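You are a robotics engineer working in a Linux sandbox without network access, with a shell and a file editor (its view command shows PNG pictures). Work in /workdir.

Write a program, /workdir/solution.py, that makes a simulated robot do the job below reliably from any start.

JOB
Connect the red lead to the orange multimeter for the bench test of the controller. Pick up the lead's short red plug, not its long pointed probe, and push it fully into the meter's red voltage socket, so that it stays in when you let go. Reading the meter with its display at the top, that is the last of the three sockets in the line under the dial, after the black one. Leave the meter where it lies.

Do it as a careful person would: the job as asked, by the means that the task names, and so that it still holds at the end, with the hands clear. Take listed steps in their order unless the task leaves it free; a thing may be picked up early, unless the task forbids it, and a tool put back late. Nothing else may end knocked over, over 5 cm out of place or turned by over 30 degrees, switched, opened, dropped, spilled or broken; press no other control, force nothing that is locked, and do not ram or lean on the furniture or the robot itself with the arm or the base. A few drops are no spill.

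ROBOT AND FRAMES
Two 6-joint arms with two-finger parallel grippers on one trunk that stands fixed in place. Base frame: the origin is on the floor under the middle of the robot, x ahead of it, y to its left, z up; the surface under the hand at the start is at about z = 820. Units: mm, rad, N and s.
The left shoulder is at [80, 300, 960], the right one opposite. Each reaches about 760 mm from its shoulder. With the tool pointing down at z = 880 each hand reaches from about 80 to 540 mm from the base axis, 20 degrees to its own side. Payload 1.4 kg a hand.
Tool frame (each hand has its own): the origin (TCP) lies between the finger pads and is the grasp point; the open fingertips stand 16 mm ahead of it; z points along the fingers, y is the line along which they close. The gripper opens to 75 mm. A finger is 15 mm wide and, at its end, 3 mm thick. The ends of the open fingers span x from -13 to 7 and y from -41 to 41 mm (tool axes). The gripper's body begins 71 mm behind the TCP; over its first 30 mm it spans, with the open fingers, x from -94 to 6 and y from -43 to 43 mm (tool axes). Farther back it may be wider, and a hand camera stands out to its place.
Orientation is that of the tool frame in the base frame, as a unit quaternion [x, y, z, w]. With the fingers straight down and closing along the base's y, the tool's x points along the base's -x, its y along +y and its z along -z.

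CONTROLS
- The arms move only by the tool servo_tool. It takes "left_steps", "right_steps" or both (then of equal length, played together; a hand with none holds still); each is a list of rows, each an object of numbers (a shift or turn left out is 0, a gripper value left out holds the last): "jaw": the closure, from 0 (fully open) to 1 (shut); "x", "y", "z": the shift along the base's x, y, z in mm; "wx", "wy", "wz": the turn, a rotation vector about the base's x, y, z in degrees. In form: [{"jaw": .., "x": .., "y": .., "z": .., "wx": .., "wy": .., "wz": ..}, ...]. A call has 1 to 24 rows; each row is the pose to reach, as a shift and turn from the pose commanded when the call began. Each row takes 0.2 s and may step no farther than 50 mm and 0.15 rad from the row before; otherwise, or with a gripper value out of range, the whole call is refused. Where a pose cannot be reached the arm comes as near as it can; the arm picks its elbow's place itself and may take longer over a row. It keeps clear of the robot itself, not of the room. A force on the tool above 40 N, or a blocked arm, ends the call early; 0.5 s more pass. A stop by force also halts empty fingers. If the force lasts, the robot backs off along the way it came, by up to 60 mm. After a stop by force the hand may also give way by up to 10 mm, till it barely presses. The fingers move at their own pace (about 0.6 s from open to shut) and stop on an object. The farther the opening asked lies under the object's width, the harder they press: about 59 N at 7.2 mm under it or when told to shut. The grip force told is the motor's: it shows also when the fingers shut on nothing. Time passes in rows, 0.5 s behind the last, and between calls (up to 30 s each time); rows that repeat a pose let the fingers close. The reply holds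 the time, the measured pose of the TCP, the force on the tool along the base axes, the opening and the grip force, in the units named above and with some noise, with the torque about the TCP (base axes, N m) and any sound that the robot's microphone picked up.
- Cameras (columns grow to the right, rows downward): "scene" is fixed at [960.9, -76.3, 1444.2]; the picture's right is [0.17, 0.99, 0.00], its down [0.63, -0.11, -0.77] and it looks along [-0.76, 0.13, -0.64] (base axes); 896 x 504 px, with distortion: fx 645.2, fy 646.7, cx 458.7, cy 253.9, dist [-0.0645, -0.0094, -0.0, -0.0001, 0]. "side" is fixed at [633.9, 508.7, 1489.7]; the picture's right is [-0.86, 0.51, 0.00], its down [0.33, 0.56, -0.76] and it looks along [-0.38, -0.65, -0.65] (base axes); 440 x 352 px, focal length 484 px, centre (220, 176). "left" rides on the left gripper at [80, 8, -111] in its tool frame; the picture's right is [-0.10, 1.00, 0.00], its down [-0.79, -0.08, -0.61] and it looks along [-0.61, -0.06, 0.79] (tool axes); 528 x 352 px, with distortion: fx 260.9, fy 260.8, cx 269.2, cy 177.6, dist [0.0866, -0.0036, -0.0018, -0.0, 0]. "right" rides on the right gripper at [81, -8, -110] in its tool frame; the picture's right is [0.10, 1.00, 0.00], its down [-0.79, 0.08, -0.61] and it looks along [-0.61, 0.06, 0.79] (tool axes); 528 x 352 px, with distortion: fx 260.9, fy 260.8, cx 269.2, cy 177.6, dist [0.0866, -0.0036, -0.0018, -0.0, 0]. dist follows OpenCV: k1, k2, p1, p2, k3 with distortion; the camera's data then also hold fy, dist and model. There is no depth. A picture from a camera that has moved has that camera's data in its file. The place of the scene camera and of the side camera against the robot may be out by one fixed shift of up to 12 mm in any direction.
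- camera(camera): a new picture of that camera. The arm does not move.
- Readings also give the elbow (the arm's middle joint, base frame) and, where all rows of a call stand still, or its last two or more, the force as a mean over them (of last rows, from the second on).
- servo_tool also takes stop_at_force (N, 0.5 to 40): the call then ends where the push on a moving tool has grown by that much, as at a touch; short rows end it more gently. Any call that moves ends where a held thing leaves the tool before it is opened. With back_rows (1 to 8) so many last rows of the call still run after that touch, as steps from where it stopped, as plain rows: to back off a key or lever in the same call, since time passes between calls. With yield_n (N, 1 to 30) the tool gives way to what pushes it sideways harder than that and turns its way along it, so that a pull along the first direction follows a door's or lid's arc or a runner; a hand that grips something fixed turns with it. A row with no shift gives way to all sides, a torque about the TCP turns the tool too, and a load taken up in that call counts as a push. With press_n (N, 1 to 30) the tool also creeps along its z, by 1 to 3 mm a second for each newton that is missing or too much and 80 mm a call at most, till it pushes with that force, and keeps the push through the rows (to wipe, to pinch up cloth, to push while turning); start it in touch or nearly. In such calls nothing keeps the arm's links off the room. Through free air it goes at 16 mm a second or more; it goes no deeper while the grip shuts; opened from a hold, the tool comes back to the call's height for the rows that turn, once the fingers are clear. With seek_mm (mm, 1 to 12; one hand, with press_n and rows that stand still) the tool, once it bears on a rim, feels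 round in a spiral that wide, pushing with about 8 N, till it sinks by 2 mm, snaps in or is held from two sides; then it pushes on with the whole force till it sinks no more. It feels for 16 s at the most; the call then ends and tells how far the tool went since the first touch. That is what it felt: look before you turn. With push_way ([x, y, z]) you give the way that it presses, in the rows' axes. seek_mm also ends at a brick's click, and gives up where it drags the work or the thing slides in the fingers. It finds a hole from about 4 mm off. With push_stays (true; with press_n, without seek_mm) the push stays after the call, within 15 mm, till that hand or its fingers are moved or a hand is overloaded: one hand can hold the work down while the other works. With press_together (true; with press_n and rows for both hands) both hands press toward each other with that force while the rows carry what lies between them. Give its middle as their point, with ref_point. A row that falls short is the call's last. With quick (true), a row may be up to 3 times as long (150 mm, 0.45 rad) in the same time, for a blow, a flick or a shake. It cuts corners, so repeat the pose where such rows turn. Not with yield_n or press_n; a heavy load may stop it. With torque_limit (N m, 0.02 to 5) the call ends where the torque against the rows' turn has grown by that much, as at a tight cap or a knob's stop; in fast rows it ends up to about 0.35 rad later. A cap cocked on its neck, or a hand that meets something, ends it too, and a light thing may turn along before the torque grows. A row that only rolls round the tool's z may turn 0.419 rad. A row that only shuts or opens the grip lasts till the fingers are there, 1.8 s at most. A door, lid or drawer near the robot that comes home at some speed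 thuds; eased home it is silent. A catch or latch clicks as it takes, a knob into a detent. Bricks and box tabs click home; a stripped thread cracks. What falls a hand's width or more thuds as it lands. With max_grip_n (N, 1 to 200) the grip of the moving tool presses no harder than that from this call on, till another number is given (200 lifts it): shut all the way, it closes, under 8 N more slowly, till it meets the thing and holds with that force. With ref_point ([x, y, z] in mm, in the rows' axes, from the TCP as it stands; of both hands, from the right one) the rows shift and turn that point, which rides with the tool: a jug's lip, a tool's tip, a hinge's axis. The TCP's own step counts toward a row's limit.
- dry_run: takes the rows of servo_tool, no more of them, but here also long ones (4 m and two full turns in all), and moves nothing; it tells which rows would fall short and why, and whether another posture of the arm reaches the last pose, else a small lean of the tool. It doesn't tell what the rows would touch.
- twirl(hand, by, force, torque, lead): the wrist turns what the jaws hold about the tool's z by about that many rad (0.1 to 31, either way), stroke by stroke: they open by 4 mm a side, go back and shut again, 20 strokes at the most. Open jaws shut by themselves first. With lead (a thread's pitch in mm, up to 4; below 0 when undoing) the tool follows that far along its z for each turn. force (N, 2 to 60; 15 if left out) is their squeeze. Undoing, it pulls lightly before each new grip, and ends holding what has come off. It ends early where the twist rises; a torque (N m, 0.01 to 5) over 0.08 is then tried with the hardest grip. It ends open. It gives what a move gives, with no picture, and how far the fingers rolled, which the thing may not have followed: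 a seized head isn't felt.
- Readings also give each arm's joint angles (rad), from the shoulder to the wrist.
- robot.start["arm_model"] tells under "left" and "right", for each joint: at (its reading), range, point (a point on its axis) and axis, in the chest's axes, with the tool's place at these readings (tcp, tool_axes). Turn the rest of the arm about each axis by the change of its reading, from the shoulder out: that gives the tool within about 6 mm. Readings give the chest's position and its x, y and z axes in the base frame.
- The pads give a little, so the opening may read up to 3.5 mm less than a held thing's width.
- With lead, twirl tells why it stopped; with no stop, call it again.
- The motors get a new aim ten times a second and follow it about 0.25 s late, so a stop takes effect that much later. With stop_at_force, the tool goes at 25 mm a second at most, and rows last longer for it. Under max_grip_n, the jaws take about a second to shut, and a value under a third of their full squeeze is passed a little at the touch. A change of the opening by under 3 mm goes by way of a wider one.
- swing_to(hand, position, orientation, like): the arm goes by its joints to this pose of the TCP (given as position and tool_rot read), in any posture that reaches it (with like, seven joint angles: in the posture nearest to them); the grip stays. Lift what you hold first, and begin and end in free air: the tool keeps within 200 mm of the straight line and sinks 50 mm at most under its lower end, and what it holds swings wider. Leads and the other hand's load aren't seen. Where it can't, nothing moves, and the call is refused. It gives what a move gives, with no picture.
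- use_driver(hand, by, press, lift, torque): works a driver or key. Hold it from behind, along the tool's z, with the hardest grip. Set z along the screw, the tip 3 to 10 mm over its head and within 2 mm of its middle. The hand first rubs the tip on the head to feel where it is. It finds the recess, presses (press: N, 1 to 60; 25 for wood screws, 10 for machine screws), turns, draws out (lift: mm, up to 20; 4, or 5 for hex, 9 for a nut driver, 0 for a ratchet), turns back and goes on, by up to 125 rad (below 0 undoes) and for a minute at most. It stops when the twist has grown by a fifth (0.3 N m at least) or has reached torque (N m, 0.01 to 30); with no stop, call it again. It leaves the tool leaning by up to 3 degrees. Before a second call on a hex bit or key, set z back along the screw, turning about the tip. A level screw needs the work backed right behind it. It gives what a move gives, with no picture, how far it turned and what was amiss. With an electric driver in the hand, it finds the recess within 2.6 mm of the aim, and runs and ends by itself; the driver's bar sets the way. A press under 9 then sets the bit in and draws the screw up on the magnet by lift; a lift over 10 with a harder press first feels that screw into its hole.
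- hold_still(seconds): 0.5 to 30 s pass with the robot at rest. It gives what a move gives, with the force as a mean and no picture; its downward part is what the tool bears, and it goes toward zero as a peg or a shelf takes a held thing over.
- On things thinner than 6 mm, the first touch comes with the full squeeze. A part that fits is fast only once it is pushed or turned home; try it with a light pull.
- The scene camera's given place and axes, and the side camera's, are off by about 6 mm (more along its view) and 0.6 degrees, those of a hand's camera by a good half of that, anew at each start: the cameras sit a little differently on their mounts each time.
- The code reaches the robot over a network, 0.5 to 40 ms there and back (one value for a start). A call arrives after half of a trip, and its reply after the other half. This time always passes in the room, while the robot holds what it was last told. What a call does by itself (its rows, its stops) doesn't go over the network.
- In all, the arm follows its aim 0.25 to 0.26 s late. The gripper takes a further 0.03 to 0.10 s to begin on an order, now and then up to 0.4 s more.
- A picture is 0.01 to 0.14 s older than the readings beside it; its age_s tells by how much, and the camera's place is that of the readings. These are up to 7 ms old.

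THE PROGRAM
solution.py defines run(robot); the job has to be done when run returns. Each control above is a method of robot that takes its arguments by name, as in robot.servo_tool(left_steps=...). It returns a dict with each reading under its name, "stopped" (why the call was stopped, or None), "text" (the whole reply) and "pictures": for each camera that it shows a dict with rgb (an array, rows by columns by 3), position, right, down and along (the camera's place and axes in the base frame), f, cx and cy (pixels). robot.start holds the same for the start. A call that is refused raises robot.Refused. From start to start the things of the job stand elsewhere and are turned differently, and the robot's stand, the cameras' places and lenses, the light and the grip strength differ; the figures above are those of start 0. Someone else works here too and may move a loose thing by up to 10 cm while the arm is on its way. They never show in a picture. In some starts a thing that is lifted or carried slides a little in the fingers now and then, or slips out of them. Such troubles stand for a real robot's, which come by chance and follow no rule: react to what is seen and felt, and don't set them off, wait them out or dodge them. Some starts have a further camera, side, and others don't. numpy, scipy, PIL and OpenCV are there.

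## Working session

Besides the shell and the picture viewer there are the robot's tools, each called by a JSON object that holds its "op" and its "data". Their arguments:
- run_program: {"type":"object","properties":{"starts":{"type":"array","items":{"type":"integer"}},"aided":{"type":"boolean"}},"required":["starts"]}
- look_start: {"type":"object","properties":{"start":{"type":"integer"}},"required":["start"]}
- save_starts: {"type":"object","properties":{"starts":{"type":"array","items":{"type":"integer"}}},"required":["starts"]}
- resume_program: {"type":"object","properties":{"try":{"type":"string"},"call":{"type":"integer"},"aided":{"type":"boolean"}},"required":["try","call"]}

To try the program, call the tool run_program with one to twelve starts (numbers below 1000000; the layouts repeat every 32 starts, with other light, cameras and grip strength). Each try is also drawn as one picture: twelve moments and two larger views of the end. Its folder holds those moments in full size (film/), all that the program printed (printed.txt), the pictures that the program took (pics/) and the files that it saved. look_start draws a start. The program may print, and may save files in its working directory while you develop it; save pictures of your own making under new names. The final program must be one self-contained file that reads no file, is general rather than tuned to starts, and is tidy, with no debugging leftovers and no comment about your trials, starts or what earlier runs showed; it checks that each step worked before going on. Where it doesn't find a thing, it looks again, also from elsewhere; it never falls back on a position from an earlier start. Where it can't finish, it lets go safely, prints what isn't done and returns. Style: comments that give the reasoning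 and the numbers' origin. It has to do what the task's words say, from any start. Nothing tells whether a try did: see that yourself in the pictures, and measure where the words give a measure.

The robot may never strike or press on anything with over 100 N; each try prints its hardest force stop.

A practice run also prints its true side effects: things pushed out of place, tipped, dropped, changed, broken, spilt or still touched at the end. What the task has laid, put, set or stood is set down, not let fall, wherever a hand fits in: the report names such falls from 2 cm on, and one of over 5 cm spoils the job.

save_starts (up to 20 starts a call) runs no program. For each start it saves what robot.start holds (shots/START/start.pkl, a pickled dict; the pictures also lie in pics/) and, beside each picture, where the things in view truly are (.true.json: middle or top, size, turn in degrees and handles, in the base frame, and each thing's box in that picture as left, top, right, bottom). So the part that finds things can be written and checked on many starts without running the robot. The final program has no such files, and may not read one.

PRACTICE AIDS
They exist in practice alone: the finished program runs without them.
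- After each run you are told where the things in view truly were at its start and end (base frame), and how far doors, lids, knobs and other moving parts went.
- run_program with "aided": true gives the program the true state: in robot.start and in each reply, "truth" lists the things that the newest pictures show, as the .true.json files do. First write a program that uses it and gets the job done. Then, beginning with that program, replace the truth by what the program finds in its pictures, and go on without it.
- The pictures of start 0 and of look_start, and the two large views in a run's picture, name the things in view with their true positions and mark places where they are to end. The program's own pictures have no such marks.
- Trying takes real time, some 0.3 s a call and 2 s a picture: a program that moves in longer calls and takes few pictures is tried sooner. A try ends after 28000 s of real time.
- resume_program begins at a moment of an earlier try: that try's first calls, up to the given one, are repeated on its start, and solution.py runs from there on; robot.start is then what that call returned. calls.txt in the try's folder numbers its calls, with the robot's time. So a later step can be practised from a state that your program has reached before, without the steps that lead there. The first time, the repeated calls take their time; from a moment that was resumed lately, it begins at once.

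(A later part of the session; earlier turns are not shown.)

```bash
cd /workdir; ls; ls src dev; wc -l src/*; cat src/a_geom.py
```

```text
dev
pics
runs
shots
solution.py
src
start0
dev:
R.pkl
T.pkl
arm2.py
armlib.py
b.sh
cr.py
crop.py
e2.py
e3.py
e4.py
e5.py
e6.py
e7.py
e8.py
e9.py
ed.py
ends020.png
ends024.png
face.py
hooks
kin.py
lay.py
load.py
m.png
m2.png
mont.py
obs.pkl
p127.png
p73.png
seq.png
sheet.py
sheet0.png
sheet1.png
sheet2.png
sheet3.png
short.sh
src_016
src_021
src_025
strips.png
sum.sh
t1.py
t10.py
t11.py
t12.py
t13.py
t14.py
t15.py
t16.py
t17.py
t18.py
t19.py
t2.py
t20.py
t21.py
t22.py
t23.py
t24.py
t25.py
t26.py
t27.py
t28.py
t29.py
t3.py
t30.py
t31.py
t32.py
t33.py
t4.py
t5.py
t6.py
t7.py
t8.py
t9.py
texts.py
vis.py
zadd.py

src:
a_geom.py
b_meter.py
c_plug.py
d_arm.py
e_job.py
z_dbg.py
  150 src/a_geom.py
  172 src/b_meter.py
  153 src/c_plug.py
  312 src/d_arm.py
  517 src/e_job.py
   89 src/z_dbg.py
 1393 total
"""Plug the red test lead into the V socket of the orange multimeter.

The meter is found by laying a drawing of its face over the pictures, the plug by the outline
of its red body.  The arm's readings are some millimetres and degrees out, so each picture of
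the hand camera also corrects a model of the arm.  Units are mm, rad and N.
"""
from copy import copy
from itertools import product

import cv2
import numpy as np
from scipy.spatial.transform import Rotation

UP = np.array([0., 0., 1.])
TABLE_Z = 820.                  # given; a few mm of error are taken up by the arm's model


class Trouble(Exception):
    """A step did not work; the text says what was seen or felt."""


# ---------------------------------------------------------------- geometry

def unit(v):
    return v / np.linalg.norm(v, axis=-1, keepdims=True)


def skew(v):
    return np.array([[0., -v[2], v[1]], [v[2], 0., -v[0]], [-v[1], v[0], 0.]])


def turn(axis, angle):
    k = skew(axis)
    return np.eye(3) + np.sin(angle) * k + (1 - np.cos(angle)) * k @ k


def from_rotvec(w):
    return Rotation.from_rotvec(w).as_matrix()


def rotvec(rot):
    return Rotation.from_matrix(rot).as_rotvec()


def tool_rot(heading, lean):
    """Fingers closing level and pointing down, leaning by `lean` toward the compass `heading`."""
    return turn(UP, heading) @ turn([0, 1, 0], -lean) @ np.diag([-1., 1., -1.])


class Chain:
    """Forward and inverse kinematics of one arm, from the robot's own arm model."""

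    def __init__(self, start, side):
        model = start['arm_model'][side]
        chest, origin = np.array(start['chest axes'], float).T, np.array(start['chest position'])
        self.joints = [i for i, a in enumerate(model['axis']) if np.linalg.norm(a) > .5]
        self.home = np.array(model['at'])[self.joints]
        self.limits = np.array(model['range'])[self.joints]
        self.points = np.array(model['point'])[self.joints] @ chest.T + origin
        self.axes = unit(np.array(model['axis'])[self.joints] @ chest.T)
        self.tcp = chest @ model['tcp'] + origin
        self.rot = Rotation.from_matrix(chest @ np.array(model['tool_axes']).T).as_matrix()

    def forward(self, q):
        """The tool's place and rotation, and their Jacobian."""
        rot, shift, points, axes = np.eye(3), np.zeros(3), [], []
        for axis, point, angle in zip(self.axes, self.points, q - self.home):
            points.append(rot @ point + shift)
            axes.append(rot @ axis)
            step = turn(axis, angle)
            shift, rot = shift + rot @ (point - step @ point), rot @ step
        p, axes = rot @ self.tcp + shift, np.array(axes)
        return p, rot @ self.rot, np.vstack([np.cross(axes, p - points).T, axes.T])

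    def inverse(self, p, rot, margin=0.):
        """Joint angles for a pose that keep `margin` from the joints' limits, or None."""
        q = self.home.copy()
        weight = np.array([1, 1, 1, 200, 200, 200])         # a turn counts at a 200 mm lever
        for _ in range(25):
            at, has, jac = self.forward(q)
            error, jac = weight * np.r_[p - at, rotvec(rot @ has.T)], jac * weight[:, None]
            if np.linalg.norm(error) < .02:
                return q
            step = np.linalg.solve(jac.T @ jac + 4 * np.eye(6), jac.T @ error)
            q = np.clip(q + step * min(1, .4 / np.abs(step).max()),
                        self.limits[:, 0] + margin, self.limits[:, 1] - margin)
        return None

    def bearing(self, p):
        """The compass heading from the shoulder to p."""
        return np.arctan2(p[1] - self.points[0][1], p[0] - self.points[0][0])


def blur(image, sigma):
    return cv2.GaussianBlur(image, (0, 0), sigma)


def sample(image, uv):
    uv = uv.astype(np.float32)
    return cv2.remap(image, uv[..., 0], uv[..., 1], cv2.INTER_LINEAR)


class View:
    """A picture with its camera: place p, axes rot (right, down, along) and lens."""

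    def __init__(self, picture):
        self.rgb = picture['rgb'].astype(np.float32)
        self.p = np.array(picture['position'], float)
        axes = np.array([picture['right'], picture['down'], picture['along']], float).T
        self.rot = Rotation.from_matrix(axes).as_matrix()
        self.f = np.array([picture['f'], picture.get('fy', picture['f'])], float)
        self.centre = np.array([picture['cx'], picture['cy']], float)
        self.dist = np.array(picture.get('dist', np.zeros(5)), float)
        self.size = np.array(self.rgb.shape[1::-1])
        # R - 2G + B is near zero for grey, wood and orange alike and large for red plastic.
        # Its median over the picture is the camera's tint.
        self.light = self.rgb.sum(-1) + 30
        red = self.rgb @ np.array([1, -2, 1], np.float32)
        self.red = red - np.median(red / self.light) * self.light

    def local(self, points):
        return (np.asarray(points, float) - self.p) @ self.rot

    def pixel(self, local):
        depth = np.maximum(local[..., 2], 1e-3)
        x, y = local[..., 0] / depth, local[..., 1] / depth
        r2 = np.minimum(x * x + y * y, 3)                   # the lens model folds back farther out
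        k1, k2, p1, p2, k3 = self.dist
        gain = 1 + r2 * (k1 + r2 * (k2 + r2 * k3))
        return np.stack([x * gain + 2 * p1 * x * y + p2 * (r2 + 2 * x * x),
                         y * gain + p1 * (r2 + 2 * y * y) + 2 * p2 * x * y], -1) * self.f + self.centre

    def project(self, points):
        return self.pixel(self.local(points))

    def ray(self, uv):
        """Directions of pixels in the camera's axes, scaled to depth 1."""
        uv = np.asarray(uv, float)
        lens = np.array([[self.f[0], 0, self.centre[0]], [0, self.f[1], self.centre[1]], [0, 0, 1]])
        flat = cv2.undistortPointsIter(uv.reshape(-1, 1, 2), lens, self.dist, None, None, (3, 30, 1e-8))
        return np.concatenate([flat.reshape(uv.shape), np.ones(uv.shape[:-1] + (1,))], -1)

    def on_level(self, uv, z):
        way = self.ray(uv) @ self.rot.T
        return self.p + way * ((z - self.p[2]) / np.minimum(way[..., 2], -1e-3))[..., None]

    def shows(self, uv, border=0):
        return np.all((uv >= border) & (uv <= self.size - 1 - border), axis=-1)
```

```bash
cd /workdir; cat src/d_arm.py
```

```text
# ---------------------------------------------------------------- the arm

# A joint stops about this far short of its command (rad), from the shoulder to the wrist.
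FRICTION = np.array([4, 12, 5, 5, 4, 5]) * 1e-3
STIFFNESS = np.array([80, 80, 80, 10, 10, 10]) * 1e3    # N mm/rad, from the joints' lag under load
OFFSET = .03                            # a reading's error; six of these make the 2 to 6 degrees given
TIP_CORNER = np.array([5.5, 1.7, 16.])  # a fingertip as its camera sees it: tool axes, y from the pad
TIP_SHAPE = np.array([(-2, 0), (-3.3, 2), (-3.8, 4), (-5.9, 16), (-5.9, 30), (25, 30), (2, 0)])  # px
CLEAR_Z = FACE_Z + 55                   # at this height the TCP passes over all on the table


def find_fingertips(view, guesses):
    """Pixels of the two dark fingertips near the guesses, or None."""
    grey = blur(view.rgb[..., 0], .5)
    c, s = unit(guesses[1] - guesses[0])
    tips = []
    for mirror, guess in zip((-1, 1), guesses):
        shape = (TIP_SHAPE * [mirror, 1]) @ np.array([[c, s], [-s, c]]) + [16, 7]
        pattern = np.ones((25 * 8, 33 * 8), np.float32)
        cv2.fillPoly(pattern, [np.round(shape * 8 + 3.5).astype(np.int32)], 0)
        pattern = blur(cv2.resize(pattern, None, fx=1 / 8, fy=1 / 8, interpolation=cv2.INTER_AREA), .8)
        u0, v0 = np.round(guess).astype(int) - [16 + 22, 7 + 22]
        match = cv2.matchTemplate(grey[v0:v0 + 25 + 44, u0:u0 + 33 + 44], pattern, cv2.TM_CCOEFF_NORMED)
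        v, u = np.array(np.unravel_index(match[1:-1, 1:-1].argmax(), (43, 43))) + 1
        if match[v, u] < .9:
            return None
        between = [.5 * (a - c_) / min(a - 2 * b + c_, -1e-9)
                   for a, b, c_ in (match[v, u - 1:u + 2], match[v - 1:v + 2, u])]
        tips.append(np.array([u0 + u + 16, v0 + v + 7]) + between)
    return np.array(tips)


class Arm:
    """One arm, with a Kalman filter for what its readings don't tell.

    The filter's state is: the joints' offsets (0-5), the camera's shift and turn on its mount
    (6-11), the meter's x, y and yaw (12-14) and the place of the plug on the table (15-17).
    """

    def __init__(self, robot, side):
        self.robot, self.side, self.reply = robot, side, robot.start
        self.chain = Chain(robot.start, side)
        view = View(robot.start['pictures'][side])
        p, rot = self.read_pose()
        self.cam_p, self.cam_rot = rot.T @ (view.p - p), rot.T @ view.rot
        self.offsets, self.meter, self.plug = np.zeros(6), np.zeros(3), np.zeros(3)
        self.cov = np.diag(np.r_[[OFFSET] * 6, 3, 3, 7, [.008] * 3, [1] * 6] ** 2)
        self.plug_tilt = UPRIGHT
        self.command = self.q_seen = self.joints()
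        self.rest = p + 80 * UP, rot
        self.jaw, self.heard, self.tip_looks = 0., '', 0
        self.see_fingers(view)

    # -- readings

    def read(self, name):
        return self.reply[f'{self.side}_{name}']

    def read_pose(self):
        return np.array(self.read('position'), float), Rotation.from_quat(self.read('tool_rot')).as_matrix()

    def joints(self):
        """The joint readings, which are rounded, refined by the finer reading of the TCP."""
        q = np.array(self.read('joint angles'))[self.chain.joints]
        p, _, jac = self.chain.forward(q)
        jac = jac[:3] / .1
        return q + np.linalg.solve(jac.T @ jac + np.eye(6) / .0005 ** 2, jac.T @ (self.read_pose()[0] - p) / .1)

    def pose(self):
        """Where the tool truly is, by the best knowledge."""
        return self.chain.forward(self.joints() + self.offsets)[:2]

    # -- looking

    def look(self):
        view = View(self.robot.camera(camera=self.side)['pictures'][self.side])
        # The offsets drift as the joints move: by their play at first, then with the posture.
        q = self.joints()
        moved, self.q_seen = np.abs(q - self.q_seen), q
        drift = np.minimum(moved, [.004, .002, .002, .002, .002, .002]) + .004 * moved + .0003
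        self.cov[:6, :6] += np.diag(drift ** 2)
        if self.tip_looks < 3 and self.jaw == 0:
            self.see_fingers(view)
        return self.place(view)

    def place(self, view):
        p, rot = self.pose()
        view.p, view.rot = p + rot @ self.cam_p, rot @ self.cam_rot
        return view

    def correct(self, view, jac, error, noise):
        gain = self.cov @ jac.T @ np.linalg.inv(jac @ self.cov @ jac.T + noise)
        x = gain @ error
        self.cov = (np.eye(18) - gain @ jac) @ self.cov
        self.offsets, self.meter, self.plug = self.offsets + x[:6], self.meter + x[12:15], self.plug + x[15:]
        self.cam_p, self.cam_rot = self.cam_p + self.cam_rot @ x[6:9], self.cam_rot @ from_rotvec(x[9:12])
        self.place(view)

    def forget(self, first, spread):
        """Start some states of the filter afresh."""
        part = slice(first, first + len(spread))
        self.cov[part], self.cov[:, part] = 0, 0
        self.cov[part, part] = np.diag(np.square(spread))

    def forget_offsets(self):
        """No picture tells a turn of everything about the shoulder, so in time the offsets wander."""
        self.offsets = np.zeros(6)
        self.forget(0, [OFFSET] * 6)

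    def point_jacobian(self, view, point):
        """How a fixed point and fixed axes shift and turn in the camera's axes with the state."""
        p, _, arm = self.chain.forward(self.joints() + self.offsets)
        jac = np.zeros((6, 18))
        jac[:3, :6] = -view.rot.T @ (arm[:3] - skew(point - p) @ arm[3:])
        jac[3:, :6] = -view.rot.T @ arm[3:]
        jac[:3, 6:12] = np.c_[-np.eye(3), skew(view.local(point))]
        jac[3:, 9:12] = -np.eye(3)
        return jac

    def see_fingers(self, view):
        """The fingertips in the picture tell how the camera sits on the hand."""
        corner = TIP_CORNER + [0, self.read('width') / 2, 0]
        local = (np.array([corner * [1, -1, 1], corner]) - self.cam_p) @ self.cam_rot
        tips = find_fingertips(view, view.pixel(local))
        if tips is None:
            return
        jac = np.zeros((4, 18))
        for k, (x, y, z) in enumerate(local):
            lens = view.f[0] / z * np.array([[1, 0, -x / z], [0, 1, -y / z]])
            jac[2 * k:2 * k + 2, 6:12] = lens @ np.c_[-np.eye(3), skew(local[k])]
        self.correct(view, jac, (tips - view.pixel(local)).ravel(), np.eye(4) * .5 ** 2)
        self.tip_looks += 1

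    def use_face(self, view, fit):
        """Take a fit of the meter's face into the filter; a poor one only if it holds no surprise."""
        if fit is None or fit[2] < .33 or fit[3][2, 2] > 3 ** 2:
            return False
        t, rot, score, noise = fit
        origin, axes = meter_frame(self.meter)
        jac = self.point_jacobian(view, origin)
        jac[:3, 12:14], jac[3:, 14] = view.rot.T[:, :2], view.rot[2]
        error = np.r_[t - view.local(origin), rotvec(rot @ (view.rot.T @ axes).T)]
        noise = noise + np.diag(np.repeat([.1, .001], 3) ** 2)
        surprise = error @ np.linalg.solve(jac @ self.cov @ jac.T + noise, error)   # 6 on average
        if score < .5 and surprise > 20:
            return False
        if surprise > 40:                                   # it has been shifted
            self.forget(12, (10, 10, .2))
        self.correct(view, jac, error, noise)
        return True

    def track_meter(self, view):
        return self.use_face(view, fit_face(view, self.meter))

    def search_meter(self, view, middle, reach):
        for guess in search_face(view, middle, reach):
            fit = fit_face(view, guess)
            if fit is not None and fit[2] > .55 and fit[3][2, 2] < 3 ** 2:
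                self.meter = guess
                self.forget(12, (100, 100, 1))
                return self.use_face(view, fit)
        return False

    def follow_meter(self, view):
        """Find the meter where it was, or as far off as someone may have moved it."""
        return self.track_meter(view) or self.search_meter(view, self.meter, 130)

    def spot_plug(self, view, middle, reach, z):
        found = search_plug(view, middle, reach, z, self.plug_tilt)
        if self.plug_tilt == UPRIGHT:
            return found
        # A red socket has the outline of a plug that leans toward the camera.
        origin, axes = meter_frame(self.meter)
        sockets = origin + np.array([SOCKET, SOCKET * [-1, 1, 1]]) @ axes.T
        return [(score, place) for score, place in found
                if np.linalg.norm(view.on_level(view.project(place), FACE_Z) - sockets, axis=1).min() > 4]

    def track_plug(self, view, least_score, reach=20):
        """Find the standing plug near where it is expected, for the filter; returns its score or 0."""
        found = self.spot_plug(view, self.plug, reach, self.plug[2])
        if not found:
            return 0.
        guess = unit(view.local(found[0][1])) * np.linalg.norm(view.local(self.plug))
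        centre, _, score, noise = fit_plug(view, guess, view.rot[2], (.03 * guess[2], self.plug_tilt))
        if score < least_score:
            return 0.
        jac = self.point_jacobian(view, self.plug)[:3]
        jac[:, 15:] = view.rot.T
        error = centre - view.local(self.plug)
        # A poor fit may be some mm out, and the blurred outline's size tells distance to 6 % only.
        noise = noise + max(.2, 6 * (.7 - score)) ** 2 * np.eye(3) + .06 ** 2 * np.outer(centre, centre)
        if error @ np.linalg.solve(jac @ self.cov @ jac.T + noise, error) > 25:     # it has been shifted
            self.forget(15, (10, 10, 1))
        self.correct(view, jac, error, noise)
        return score

    # -- moving

    def play(self, path):
        """Send joint commands as rows of the tool servo; returns why they ended early, or None."""
        for first in range(0, len(path), 24):
            p0, rot0, _ = self.chain.forward(self.command)
            rows = []
            for q in path[first:first + 24]:
                p, rot, _ = self.chain.forward(q)
                values = np.r_[p - p0, np.degrees(rotvec(rot @ rot0.T)), self.jaw]
                rows.append(dict(zip(('x', 'y', 'z', 'wx', 'wy', 'wz', 'jaw'), map(float, values))))
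            self.reply = self.robot.servo_tool(**{f'{self.side}_steps': rows})
            self.command = q
            lines = self.reply['text'].splitlines()
            self.heard += ''.join(line for line in lines if line.startswith('heard'))
            why = self.reply['stopped'] or next((line for line in lines if 'as far as the arm can' in line), None)
            if why:
                self.command = self.joints()                # the robot's own command restarts there too
                return why
        return None

    def line(self, start, goal, speed):
        """Commands along a straight line of the joints, at `speed` mm/s at the most, and a rest."""
        poses = [self.chain.forward(q) for q in np.linspace(start, goal, 9)]
        rows = 8 * max(max(np.linalg.norm(a[0] - b[0]) / (.2 * speed), np.linalg.norm(rotvec(a[1] @ b[1].T)) / .12)
                       for a, b in zip(poses, poses[1:]))
        return [*np.linspace(start, goal, int(rows) + 2)[1:], goal]

    def reaches(self, p, rot, bend=.25):
        """Whether the pose is in reach with the elbow bent; a straight elbow can't be steered."""
        q = self.chain.inverse(p, rot, .06)
        return q is not None and q[2] > bend

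    def move(self, p, rot, speed=170):
        """Go to a true pose through free air."""
        goal = self.chain.inverse(p, rot)
        if goal is None:
            raise Trouble(f'the {self.side} arm does not reach {np.round(p)}')
        goal = goal - self.offsets
        goal = goal + .85 * FRICTION * np.clip((goal - self.joints()) / .004, -1, 1)
        why = self.play(self.line(self.command, goal, speed))
        lag = np.linalg.norm(self.pose()[0] - p)
        if lag > 15 and p[2] >= CLEAR_Z:                    # more than sag: the record of the command is off
            self.command = self.joints()
        if why or lag > 35:
            raise Trouble(f'the {self.side} arm was held up on its way ({why or "it lags behind"})')

    def nudge(self, shift):
        """Shift the TCP by a few mm with the elbow and the wrist alone.

        The shoulder's two joints stick and have play; what the tool turns by this is about a degree.
        """
        step = np.zeros(6)
        step[2:5] = np.linalg.solve(self.chain.forward(self.command)[2][:3, 2:5], shift)
        self.play([self.command + step])

    def miss(self, point, target):
        """From a point of the tool (tool axes) to a target."""
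        p, rot = self.pose()
        return target - p - rot @ point

    def settle(self, point, target, tries=8):
        """Bring a point of the tool onto a target, in steps too small to make the joints jump."""
        for _ in range(tries):
            error = self.miss(point, target)
            if np.linalg.norm(error[:2]) < .5 and abs(error[2]) < .9:
                break
            self.nudge(np.clip(.7 * error, -2, 2))

    def push(self, point, force):
        """Press straight down with a point of the tool that is in touch, and let up again.

        A command that merely lies deeper would make the soft wrist buckle and the point skid.
        So each joint is sent on by what its share of the load will bend it.
        """
        def pressing(load):
            q = self.joints()
            _, rot, jac = self.chain.forward(q + self.offsets)
            return np.clip(q - load * (jac[:3] - skew(rot @ point) @ jac[3:])[2] / STIFFNESS, *self.chain.limits.T)

        self.play(self.line(self.command, pressing(5), 50))
        # Up and down again in one call: one that ends far from its command counts as blocked.
        hard, light = pressing(force), pressing(5)
        self.play([*np.linspace(self.command, hard, 13)[1:], *[hard] * 4, *np.linspace(hard, light, 9)[1:]])
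        self.play(self.line(self.command, pressing(0), 100))

    def grip(self, opening):
        self.jaw = 1 - opening / 75
        self.play([self.command] * 4)

    def rise(self, z=CLEAR_Z):
        p, rot = self.pose()
        if p[2] < z - 5:
            lifted = np.r_[p[:2], z]
            while not self.reaches(lifted, rot) and np.linalg.norm(lifted[:2] - p[:2]) < 60:
                lifted = lifted - 5 * turn(UP, self.chain.bearing(p))[:, 0]     # reach shrinks with height
            self.move(lifted, rot, 100)

    def park(self):
        self.rise(CLEAR_Z + 30)                             # a plugged lead arches over the meter
        self.move(*self.rest)

    def look_at(self, target, distance, swing=0.):
        """Take a picture of a place from as steeply above as the arm reaches, or return None."""
        sight = self.cam_p + self.cam_rot @ unit(np.array([0, -.28, 1])) * distance  # clear of the fingers
        for lean in np.radians(np.arange(0, 56, 5)):
            rot = tool_rot(self.chain.bearing(target) + swing, lean)
            p = target - rot @ sight
            p[2] = max(p[2], CLEAR_Z)
            if self.reaches(p, rot, .6):
                self.rise()
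                self.move(p, rot)
                return self.look()
        return None
```

```bash
cd /workdir; sed -n 1,330p src/e_job.py
```

```text
# ---------------------------------------------------------------- the job

BENCH = np.array([470., 20., TABLE_Z])  # the middle of what the two hands can work on
# Places to look at, so that the hand camera sees the whole bench.
SWEEP = [BENCH + [x, y, 15] for x, y in ((-50, 0), (-70, -130), (-70, 130), (90, 110), (90, -90))]
OPENING = 26                            # 8 mm of room on either side of the plug


def bench_edge(view, place):
    """The x at which the bench ends on the robot's side of a place; too large if it is hidden.

    The wood is much redder than blue, the floor and the robot are not.  A quarter of a row is
    enough to count as bench, as things lie on it and stand before it.
    """
    x, y = np.meshgrid(place[0] + np.arange(-400, 101, 5), place[1] + np.arange(-200, 201, 5), indexing='ij')
    rgb = sample(blur(view.rgb, 1), view.project(np.stack([x, y, np.full_like(x, TABLE_Z)], -1)))
    warmth = rgb[..., 0] - rgb[..., 2]
    wood = warmth > .6 * np.percentile(warmth[x >= place[0]], 70)
    return x[wood.mean(axis=1) > .25].min(initial=place[0])


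def grasp_point(lean):
    """Where the plug's middle is to be, in tool axes.

    The upright plug crosses the 12 mm wide fingertip near its middle, and the tip's lowest
    corner stays 2.5 mm above the body's end, clear of the meter when the plug is home.
    """
    up = np.array([-np.sin(lean), 0, -np.cos(lean)])
    crossing = np.array([4 * np.sin(lean) - .5, 0, TIP_CORNER[2]])
    return crossing + up * (5 - (crossing - TIP_CORNER * [1, 0, 1]) @ up)


def holding_pose(place, heading, lean):
    rot = tool_rot(heading, lean)
    return place - rot @ grasp_point(lean), rot


def least_lean(arm, place, heading):
    """The smallest lean at which the hand can hold the plug at a place and 45 mm above it."""
    outward = turn(UP, arm.chain.bearing(place))[:, 0]
    for lean in np.radians(np.arange(14, 51, 3)):
        spare = np.interp(np.degrees(lean), (25, 45), (20, 3)) * outward
        if all(arm.reaches(*holding_pose(place + spare + h * UP, heading, lean)) for h in (50, 0)):
            return lean
    return None


def plan_grasp(arm, meter, plug, sightings, tried):
    """(cost, heading, lean) of the best grasp by this arm, or None.

    The plug has to be upright again at the socket, so one lean must reach both places.  Much
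    lean makes the camera's view flat and brings the camera close to the table.  Costs are in
    degrees of lean; each grasp already tried, as (arm, heading), makes its like dearer.
    """
    seat = socket_of(meter) + TO_TIP * UP
    needed = least_lean(arm, seat, arm.chain.bearing(seat))
    if needed is None:
        return None
    plans = []
    for swing in np.radians(np.arange(-84, 85, 12)):
        heading = arm.chain.bearing(plug) + swing
        lean = least_lean(arm, plug, heading)
        if lean is None:
            continue
        lean = max(lean, needed)
        p, rot = holding_pose(plug, heading, lean)
        eye = p + rot @ arm.cam_p
        if not arm.reaches(p, rot):
            continue
        sight = np.linspace(plug - 9 * UP, eye, 30)
        hidden = np.any((gap_to_meter(meter, sight) < 3) & (sight[:, 2] < FACE_Z + 3))
        # The fingers' outer corners up to the meter's height, and the camera's housing.
        hand = np.array([[x, y * (OPENING / 2 + thick), z] for y in (-1, 1)
                         for x, thick, z in ((6, 3, 16), (-7, 3, 16), (6, 12, -12), (-26, 12, -12))])
        low = [q for q in p + hand @ rot.T if q[2] < FACE_Z + 5] + [eye] * int(eye[2] < FACE_Z + 35)
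        cramped = 1 - min([8] + [gap_to_meter(meter, q) for q in low]) / 8
        cost = (np.interp(np.degrees(lean), (0, 32, 50), (0, 32, 86))
                + np.interp(abs(np.degrees(swing)), (0, 60, 84), (0, 5, 20))    # a swing twists the lead
                + 40 * hidden + 60 * cramped
                + sum(12 * np.exp(-((heading - h) / .3) ** 2) for a, h in tried if a is arm))
        if sightings:
            cost += 25 * lead_in_the_way(sightings, heading, OPENING)
        plans.append((cost, heading, lean))
    return min(plans, default=None)


class Job:
    def __init__(self, robot):
        self.robot = robot
        self.arms = [Arm(robot, 'left'), Arm(robot, 'right')]
        self.arm = None
        self.fixed = [name for name in ('scene', 'side') if name in robot.start['pictures']]
        self.held = self.held_axis = None                   # the plug in the tool's axes
        self.heading = 0.                                   # the hand's, when it took the plug
        self.tried = []                                     # (arm, heading) of each grasp so far
        self.stood_at = None                                # where the plug first stood
        self.edge = None                                    # the x of the bench's near edge
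        self.lost_at = []                                   # where the hand last had it, if it had
        self.searching = False                              # an attempt is, or ended, at the looking
        self.in_socket = self.snapped = False
        self.end_shows, self.slid = False, 0.               # the held plug's pin end, and how far it has slid
        self.empty_grips = self.regrips = 0

    def use(self, arm):
        """One arm works at a time; the other waits at its own side."""
        if self.arm not in (None, arm):
            self.arm.park()
        self.arm = arm

    # -- finding things

    def overview(self, views):
        """Rough places from the fixed cameras: the meter or None, and what may be the plug."""
        meters, plugs = [], []
        for view in views:
            for guess in search_face(view, BENCH, 270)[:2]:
                fit = fit_face(view, guess)
                if fit is not None and fit[2] > .45:
                    meters.append((fit[2], guess))
                    break
            plugs += [f for f in search_plug(view, BENCH, 300, STANDING_Z) if f[0] > .2]
        plugs = sorted(plugs, key=lambda f: -sum(s for s, p in plugs if np.linalg.norm(p - f[1]) < 30) - f[0])
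        return max(meters, key=lambda f: f[0])[1] if meters else None, [p for _, p in plugs]

    def find_meter(self, guess):
        """Find the meter with the hand camera, and end with a picture that has it near the middle."""
        arm = self.arm
        for target in ([] if guess is None else [meter_frame(guess)[0]]) + SWEEP:
            view = arm.look_at(target, 260)
            if view is not None and arm.search_meter(view, target, 150):
                if np.linalg.norm(arm.meter[:2] - target[:2]) < 50:
                    return
                view = arm.look_at(meter_frame(arm.meter)[0], 260)
                if view is None or arm.follow_meter(view):
                    return
        raise Trouble('the meter was not found')

    def find_plug(self, guesses):
        """Find the plug, on the table or on the meter; returns sightings of it.

        A plug that leans is harder to tell from other red things, so one is looked for last, and
        only where it can have fallen from the hand.  As the meter may hide the plug, the search
        is repeated from either side.
        """
        arm = self.arm
        looks = [(t, 160, UPRIGHT) for t in guesses[:4] + SWEEP] + [(t, 45, ASKEW) for t in self.lost_at]
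        for side, (target, reach, tilt) in product((0., 1.4, -1.4), looks):
            view = arm.look_at(target, 220, side)
            if view is None:
                continue
            arm.track_meter(view)
            arm.plug_tilt = tilt
            found = [f for f in arm.spot_plug(view, target, reach, STANDING_Z)
                     if gap_to_meter(arm.meter, f[1]) > 0]
            found += [f for f in arm.spot_plug(view, target, reach, FACE_Z + TO_TIP)
                      if gap_to_meter(arm.meter, f[1]) < 20 * tilt]
            for score, place in sorted(found, key=lambda f: -f[0])[:2]:
                sightings = self.circle_plug(place, side) if score > .4 else None
                if sightings:
                    return sightings
        raise Trouble('the red plug was not found on the bench')

    def circle_plug(self, place, side):
        """Look at what may be the plug from close by and several sides; returns the sightings or None.

        A stretch of the probe has the plug's sides but not its ends, which are half the outline,
        so one score has to be well over a half.  The probe's end can pass for a leaning plug;
        that one's height is measured, as the probe lies 10 mm lower.
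        """
        arm = self.arm
        upright = arm.plug_tilt == UPRIGHT
        arm.plug, sightings, scores = place, [], []
        arm.forget(15, (30, 30, 12 if not upright else .7 if place[2] < FACE_Z else 4))
        for swing in (.5, -.5, 0., 1., -1.):
            view = arm.look_at(arm.plug, 180, side + swing)
            if view is None:
                continue
            arm.track_meter(view)
            scores.append(arm.track_plug(view, .45))
            if scores[-1]:
                sightings.append((view, arm.plug))
            if len(sightings) >= (2 if upright else 3) and max(scores) > .6:
                return sightings if arm.plug[2] > STANDING_Z - 5 else None
            if len(scores) - len(sightings) > 1 and max(scores) <= .6:
                break
        return None

    # -- taking the plug

    def prepare(self):
        """Find both things and choose the arm; returns the grasp's heading and lean."""
        for arm in self.arms:
            arm.forget_offsets()
        views = [View(self.robot.camera(camera=name)['pictures'][name]) for name in self.fixed]
        meter, plugs = self.overview(views)
        plugs = self.lost_at + plugs

        def best(meter, plug, sightings):
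            plans = [(plan_grasp(arm, meter, plug, sightings, self.tried), arm) for arm in self.arms]
            plans = [(plan[0] + 4 * (self.arm not in (None, arm)), arm) for plan, arm in plans if plan]
            return min(plans, key=lambda f: f[0])[1] if plans else None

        if self.arm is None:
            self.use((meter is not None and plugs and best(meter, plugs[0], [])) or self.arms[0])
        elif self.searching:                                # the other hand sees from elsewhere
            self.use(next(arm for arm in self.arms if arm is not self.arm))
        self.searching = True
        self.find_meter(meter)
        sightings = self.find_plug(plugs)
        first = self.arm
        self.use(best(first.meter, first.plug, sightings) or first)
        if self.arm is not first:
            self.find_meter(first.meter)
            sightings += self.find_plug([first.plug])
        plan = plan_grasp(self.arm, self.arm.meter, self.arm.plug, sightings, self.tried)
        if plan is None:
            raise Trouble('neither hand reaches both the plug and the socket')
        self.searching = False
        self.edge = min(bench_edge(view, socket_of(self.arm.meter)) for view in views)
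        return plan[1:]

    def pick(self, heading, lean):
        """Come down on the plug in steps, looking at each, and pinch its body."""
        arm, point = self.arm, grasp_point(lean)
        arm.jaw = 1 - OPENING / 75
        self.heading, self.lost_at = heading, [arm.plug]
        if self.stood_at is None:
            self.stood_at = np.r_[arm.plug[:2], TABLE_Z]
        self.tried.append((arm, heading))
        for height in (50, 30, 16):                         # at 16 the fingertips are just above the plug
            arm.move(*holding_pose(arm.plug + height * UP, heading, lean), 170 if height > 40 else 60)
            view = arm.look()
            arm.track_meter(view)
            if not arm.track_plug(view, .3):
                raise Trouble('the plug is not where it was')
        # The camera judges distance worst, and a grip that is short of the plug loses it.
        deeper = (0, 4, 8)[self.empty_grips % 3] * tool_rot(heading, lean) @ unit(point - arm.cam_p)
        arm.settle(point, arm.plug + deeper + 15 * UP)
        arm.move(*holding_pose(arm.plug + deeper + UP, heading, lean), 30)
        arm.track_plug(arm.look(), .45, 10)
        arm.settle(point, arm.plug + deeper)
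        if np.linalg.norm(arm.miss(point, arm.plug + deeper)) > 5:
            raise Trouble('something keeps the fingers from coming down round the plug')
        p, rot = arm.pose()
        self.held = rot.T @ (arm.plug + deeper / 2 - p) * [1, 0, 1]
        self.held_axis = unit(rot.T @ UP * [1, 0, 1])
        # A plug that is in the socket already is never lifted, as the meter would come with it.
        place = arm.plug - socket_of(arm.meter)
        low = place[2] < (SEATED + TO_TIP) / 2
        self.in_socket = np.linalg.norm(place[:2]) < (10 if low else 3)
        self.snapped &= self.in_socket and low
        arm.heard = ''
        arm.grip(0)
        self.empty_grips += not self.holds()
        self.check_grip()
        self.end_shows = self.follow_slide(arm.look(), 3) is not None   # else the lead hangs before it
        self.slid = 0.
        if (arm.plug_tilt == ASKEW or place[2] > 0) and not self.in_socket:
            raise Trouble('the plug did not stand free and may be askew, so it is stood on the table first')

    def holds(self):
        return self.arm.jaw == 1 and 5.5 < self.arm.read('width') < 12  # the pads give up to 3.5 mm on its 9

    def check_grip(self):
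        if not self.holds():
            raise Trouble(f'the fingers read {self.arm.read("width")} mm, so they do not hold the plug')

    def follow_slide(self, view, limit):
        """Put the held plug where its pin end shows; returns by how much, or None if it doesn't show."""
        arm = self.arm
        slide = plug_slide(view, (self.held - arm.cam_p) @ arm.cam_rot, self.held_axis @ arm.cam_rot)
        if slide is None or abs(slide) > limit:
            return None
        self.held = self.held - slide * self.held_axis
        return slide

    def see_held(self, view):
        """Check that the plug still sits in the fingers as it was taken.

        A swing of 15 degrees looks like a slide of 2.5 mm, and the socket takes only an upright
        pin.  So a plug that has slipped is taken anew, as long as there are attempts to spare.
        """
        self.check_grip()
        if self.end_shows:
            self.slid += self.follow_slide(view, 8) or 0.   # any farther and it would be out of the fingers
        if abs(self.slid) > 2.5 and self.regrips < 3:
            self.regrips += 1
            raise Trouble(f'the plug has slipped by {abs(self.slid):.1f} mm in the fingers')

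    # -- plugging in

    def tip(self):
        """The pin's tip in the tool's axes."""
        return self.held - TO_TIP * self.held_axis

    def upright(self, heading):
        """The tool's rotation at which the held plug stands upright."""
        return tool_rot(heading, np.arctan2(-self.held_axis[0], -self.held_axis[2]))

    def bring_tip(self, place, heading, speed):
        rot = self.upright(heading)
        self.arm.move(place - rot @ self.tip(), rot, speed)

    def tow_inward(self):
        """Go the long way round to a socket near the bench's edge.

        The lead tows its light probe, and its loops, some 90 mm wide, can pull that over the
        edge.  A bow toward the bench's middle leaves the probe well inside.
        """
        arm = self.arm
        socket = socket_of(arm.meter)
        way = arm.miss(self.tip(), socket)
        if socket[0] > self.edge + 90 or abs(way[1]) < 100:
            return
        for inside in range(200, 90, -20):
            place = np.array([self.edge + inside, socket[1] - way[1] / 5, FACE_Z + 30])
            rot = self.upright(arm.chain.bearing(place))
            if arm.reaches(place - rot @ self.tip(), rot):
                self.bring_tip(place, arm.chain.bearing(place), 120)
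                return

    def carry(self):
        """Bring the pin to 14 mm over the socket, following the meter if it has been moved."""
        arm = self.arm
        arm.rise()
        self.see_held(arm.look())
        self.tow_inward()
        heights = [30, 14]
        for _ in range(12):
            socket = socket_of(arm.meter)
```

```bash
cd /workdir; sed -n '331,$p' src/e_job.py
```

```text
            self.bring_tip(socket + heights[0] * UP, arm.chain.bearing(socket), 120 if heights[0] > 20 else 50)
            view = arm.look()
            self.see_held(view)
            if not arm.follow_meter(view):
                self.find_meter(arm.meter)
            elif np.linalg.norm(socket_of(arm.meter) - socket) < 12:
                heights.pop(0)
                if not heights:
                    return
                continue
            arm.rise()
            heights = [30, 14]
        raise Trouble('the meter does not stay in one place')

    def check_aim(self):
        arm = self.arm
        if not arm.track_meter(arm.look()) or np.linalg.norm(arm.miss(self.tip(), socket_of(arm.meter))[:2]) > 8:
            raise Trouble('the socket does not show under the pin')
        self.check_grip()

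    def land(self):
        """Lower the pin into the socket's mouth, steering it all the way, till it bears lightly."""
        arm = self.arm
        socket = socket_of(arm.meter)
        self.bring_tip(socket + 8 * UP, arm.chain.bearing(socket), 40)
        arm.heard = ''                                      # an easy socket snaps already in landing
        for height in (5, 3):
            arm.settle(self.tip(), socket_of(arm.meter) + height * UP)
            self.check_aim()
        arm.settle(self.tip(), socket_of(arm.meter) + 2.5 * UP, 4)
        lowest = []
        while len(lowest) < 12:
            error = arm.miss(self.tip(), socket_of(arm.meter))
            lowest.append(-error[2])
            # The tip's height is known to 2 mm; within that, it bears when it stops sinking.
            if lowest[-1] < -3 or len(lowest) > 5 and lowest[-1] < 2 and lowest[-4] - lowest[-1] < .6:
                break
            arm.nudge(np.r_[np.clip(.7 * error[:2], -2, 2), -1.2])
        self.check_aim()

    def push(self, force):
        """Push; returns where the pin's tip then is from the socket's mouth."""
        arm = self.arm
        arm.push(self.tip(), force)
        self.snapped |= 'snap' in arm.heard
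        arm.track_meter(arm.look())
        return -arm.miss(self.tip(), socket_of(arm.meter))

    def pin_is_caught(self):
        """Try a pin that is down at the socket with a light pull; if the meter comes along, let it down.

        The socket holds more than the meter weighs, so this comes before any lift.  The camera
        tells the socket's rise to about 1.5 mm.
        """
        arm = self.arm
        socket = socket_of(arm.meter)
        tip = socket - arm.miss(self.tip(), socket)
        if np.linalg.norm(tip[:2] - socket[:2]) > 10 or tip[2] > socket[2] + 4:
            return False
        low = arm.look()
        arm.settle(self.tip(), tip + 7 * UP)
        view = arm.look()
        lifted = copy(view)                                 # a first guess for a meter that came along
        lifted.p, lifted.rot = low.p, low.rot
        fits = [fit for fit in (fit_face(view, arm.meter), fit_face(lifted, arm.meter)) if fit is not None]
        if not fits:
            return False
        t, rot, _, _ = max(fits, key=lambda fit: fit[2])
        if (view.p + view.rot @ (t + rot @ SOCKET) - socket)[2] < 3:
            return False
        arm.settle(self.tip(), tip)
        return True

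    def insert(self):
        """Push the plug in, which takes up to some 16 N.

        The camera tells well on which line of sight the pin is, but only to 2.5 mm how far along.
        A miss tells more: the pin then rests on the face, and not within 1.5 mm of the socket's middle.
        """
        arm = self.arm
        farther = np.arange(-10, 10.1, .25)
        belief = 1 / (1 + (farther / 4) ** 2) ** 2
        for _ in range(5):
            if not self.in_socket:
                self.carry()
                self.land()
            tip = self.push(20)
            sight = unit(self.tip() - arm.cam_p)
            tips = tip + farther[:, None] * (arm.pose()[1] @ sight)
            sunk = np.linalg.norm(tip[:2]) < 3.5 and tip[2] < -3.5      # home is at -6
            self.in_socket = self.snapped or sunk or self.pin_is_caught()
            if self.in_socket:
                return
            self.check_grip()
            belief *= .05 + np.exp(-.5 * (tips[:, 2] + .3) ** 2)
            belief *= np.where(np.linalg.norm(tips[:, :2], axis=1) < 1.5, .15, 1)
            best = farther[np.convolve(belief, np.hanning(15), 'same').argmax()]
            self.held, farther = self.held + best * sight, farther - best
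        raise Trouble('the pin did not find the socket')

    def press_home(self):
        """The snap comes 1.5 mm short of home.  Fingers that hold too low meet the meter first."""
        arm = self.arm
        for last in (False, False, False, True):
            snapped_before = self.snapped
            self.push(28)
            p, rot = arm.pose()
            room = (p + rot @ (TIP_CORNER * [1, 0, 1]))[2] - FACE_Z
            if last or snapped_before and room > 1.5:       # the socket's rim is 1.5 mm high
                return
            higher = np.clip(5 - room, 0, 4) * UP
            plug = p + rot @ self.held
            arm.grip(18)
            arm.settle(self.held, plug + higher)
            self.held = self.held + arm.miss(self.held, plug) @ rot * [1, 0, 1]
            arm.grip(0)
            self.check_grip()

    def confirm(self):
        """The plug must show at its seat, on its own.  Merely set on the socket, it is 5 mm higher.

        One picture doesn't tell "higher" from "nearer", so it takes two unless the snap was heard.
        """
        arm = self.arm
        proofs = int(self.snapped)
        for swing in (None, .7, -.7, 1.2, -1.2):
            view = arm.look() if swing is None else arm.look_at(socket_of(arm.meter), 200, swing)
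            if view is None or not arm.follow_meter(view):
                continue
            seat = view.local(socket_of(arm.meter) + SEATED * UP)
            centre, _, score, _ = fit_plug(view, seat, view.rot[2], (1, UPRIGHT))
            proofs += score > .4 and np.linalg.norm(centre - seat) < (3 if self.snapped else 1.5)
            if proofs == 2:
                return
        raise Trouble('the plug does not show at its seat in the socket')

    # -- letting go

    def set_down(self):
        """Stand the plug on the table, as near as may be to where it stood: there its lead holds it up."""
        arm = self.arm
        for radius, angle in product(range(0, 200, 20), np.radians(np.arange(0, 360, 30))):
            place = self.stood_at + radius * turn(UP, angle)[:, 0]
            for heading in (self.heading, arm.chain.bearing(place)):
                rot = self.upright(heading)
                if gap_to_meter(arm.meter, place) > 25 and all(
                        arm.reaches(place + h * UP - rot @ self.tip(), rot) for h in (0, 70)):
                    arm.rise()
                    for height, speed in ((70, 120), (10, 60), (0, 30)):
                        self.bring_tip(place + height * UP, heading, speed)
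                    return

    def let_go(self):
        """Leave the hand empty and clear, without dropping the plug or pulling at the meter."""
        arm = self.arm
        try:
            if self.holds() and not (self.in_socket or self.pin_is_caught()):
                self.set_down()
        finally:
            if arm.jaw > 1 - OPENING / 75:
                self.lost_at = [np.r_[arm.pose()[0][:2], STANDING_Z]]
                arm.grip(OPENING)
            arm.rise()


def run(robot):
    """Whatever goes wrong, the plug is put down and the job starts again from looking."""
    job = Job(robot)
    troubles = (Trouble, robot.Refused, np.linalg.LinAlgError, cv2.error)   # the last two: a useless picture
    for attempt in range(10):
        try:
            job.pick(*job.prepare())
            job.insert()
            job.press_home()
            job.let_go()
            job.confirm()
            job.arm.park()
            print('The red plug is home in the V socket.')
            return
        except troubles as trouble:
            print(f'Attempt {attempt + 1}: {trouble}.')
        try:
            job.let_go()
            job.arm.park()                                  # out of the fixed cameras' view
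        except troubles as trouble:
            print(f'While letting go: {trouble}.')
    print('NOT DONE: the red plug is not known to be home in the V socket.')
```

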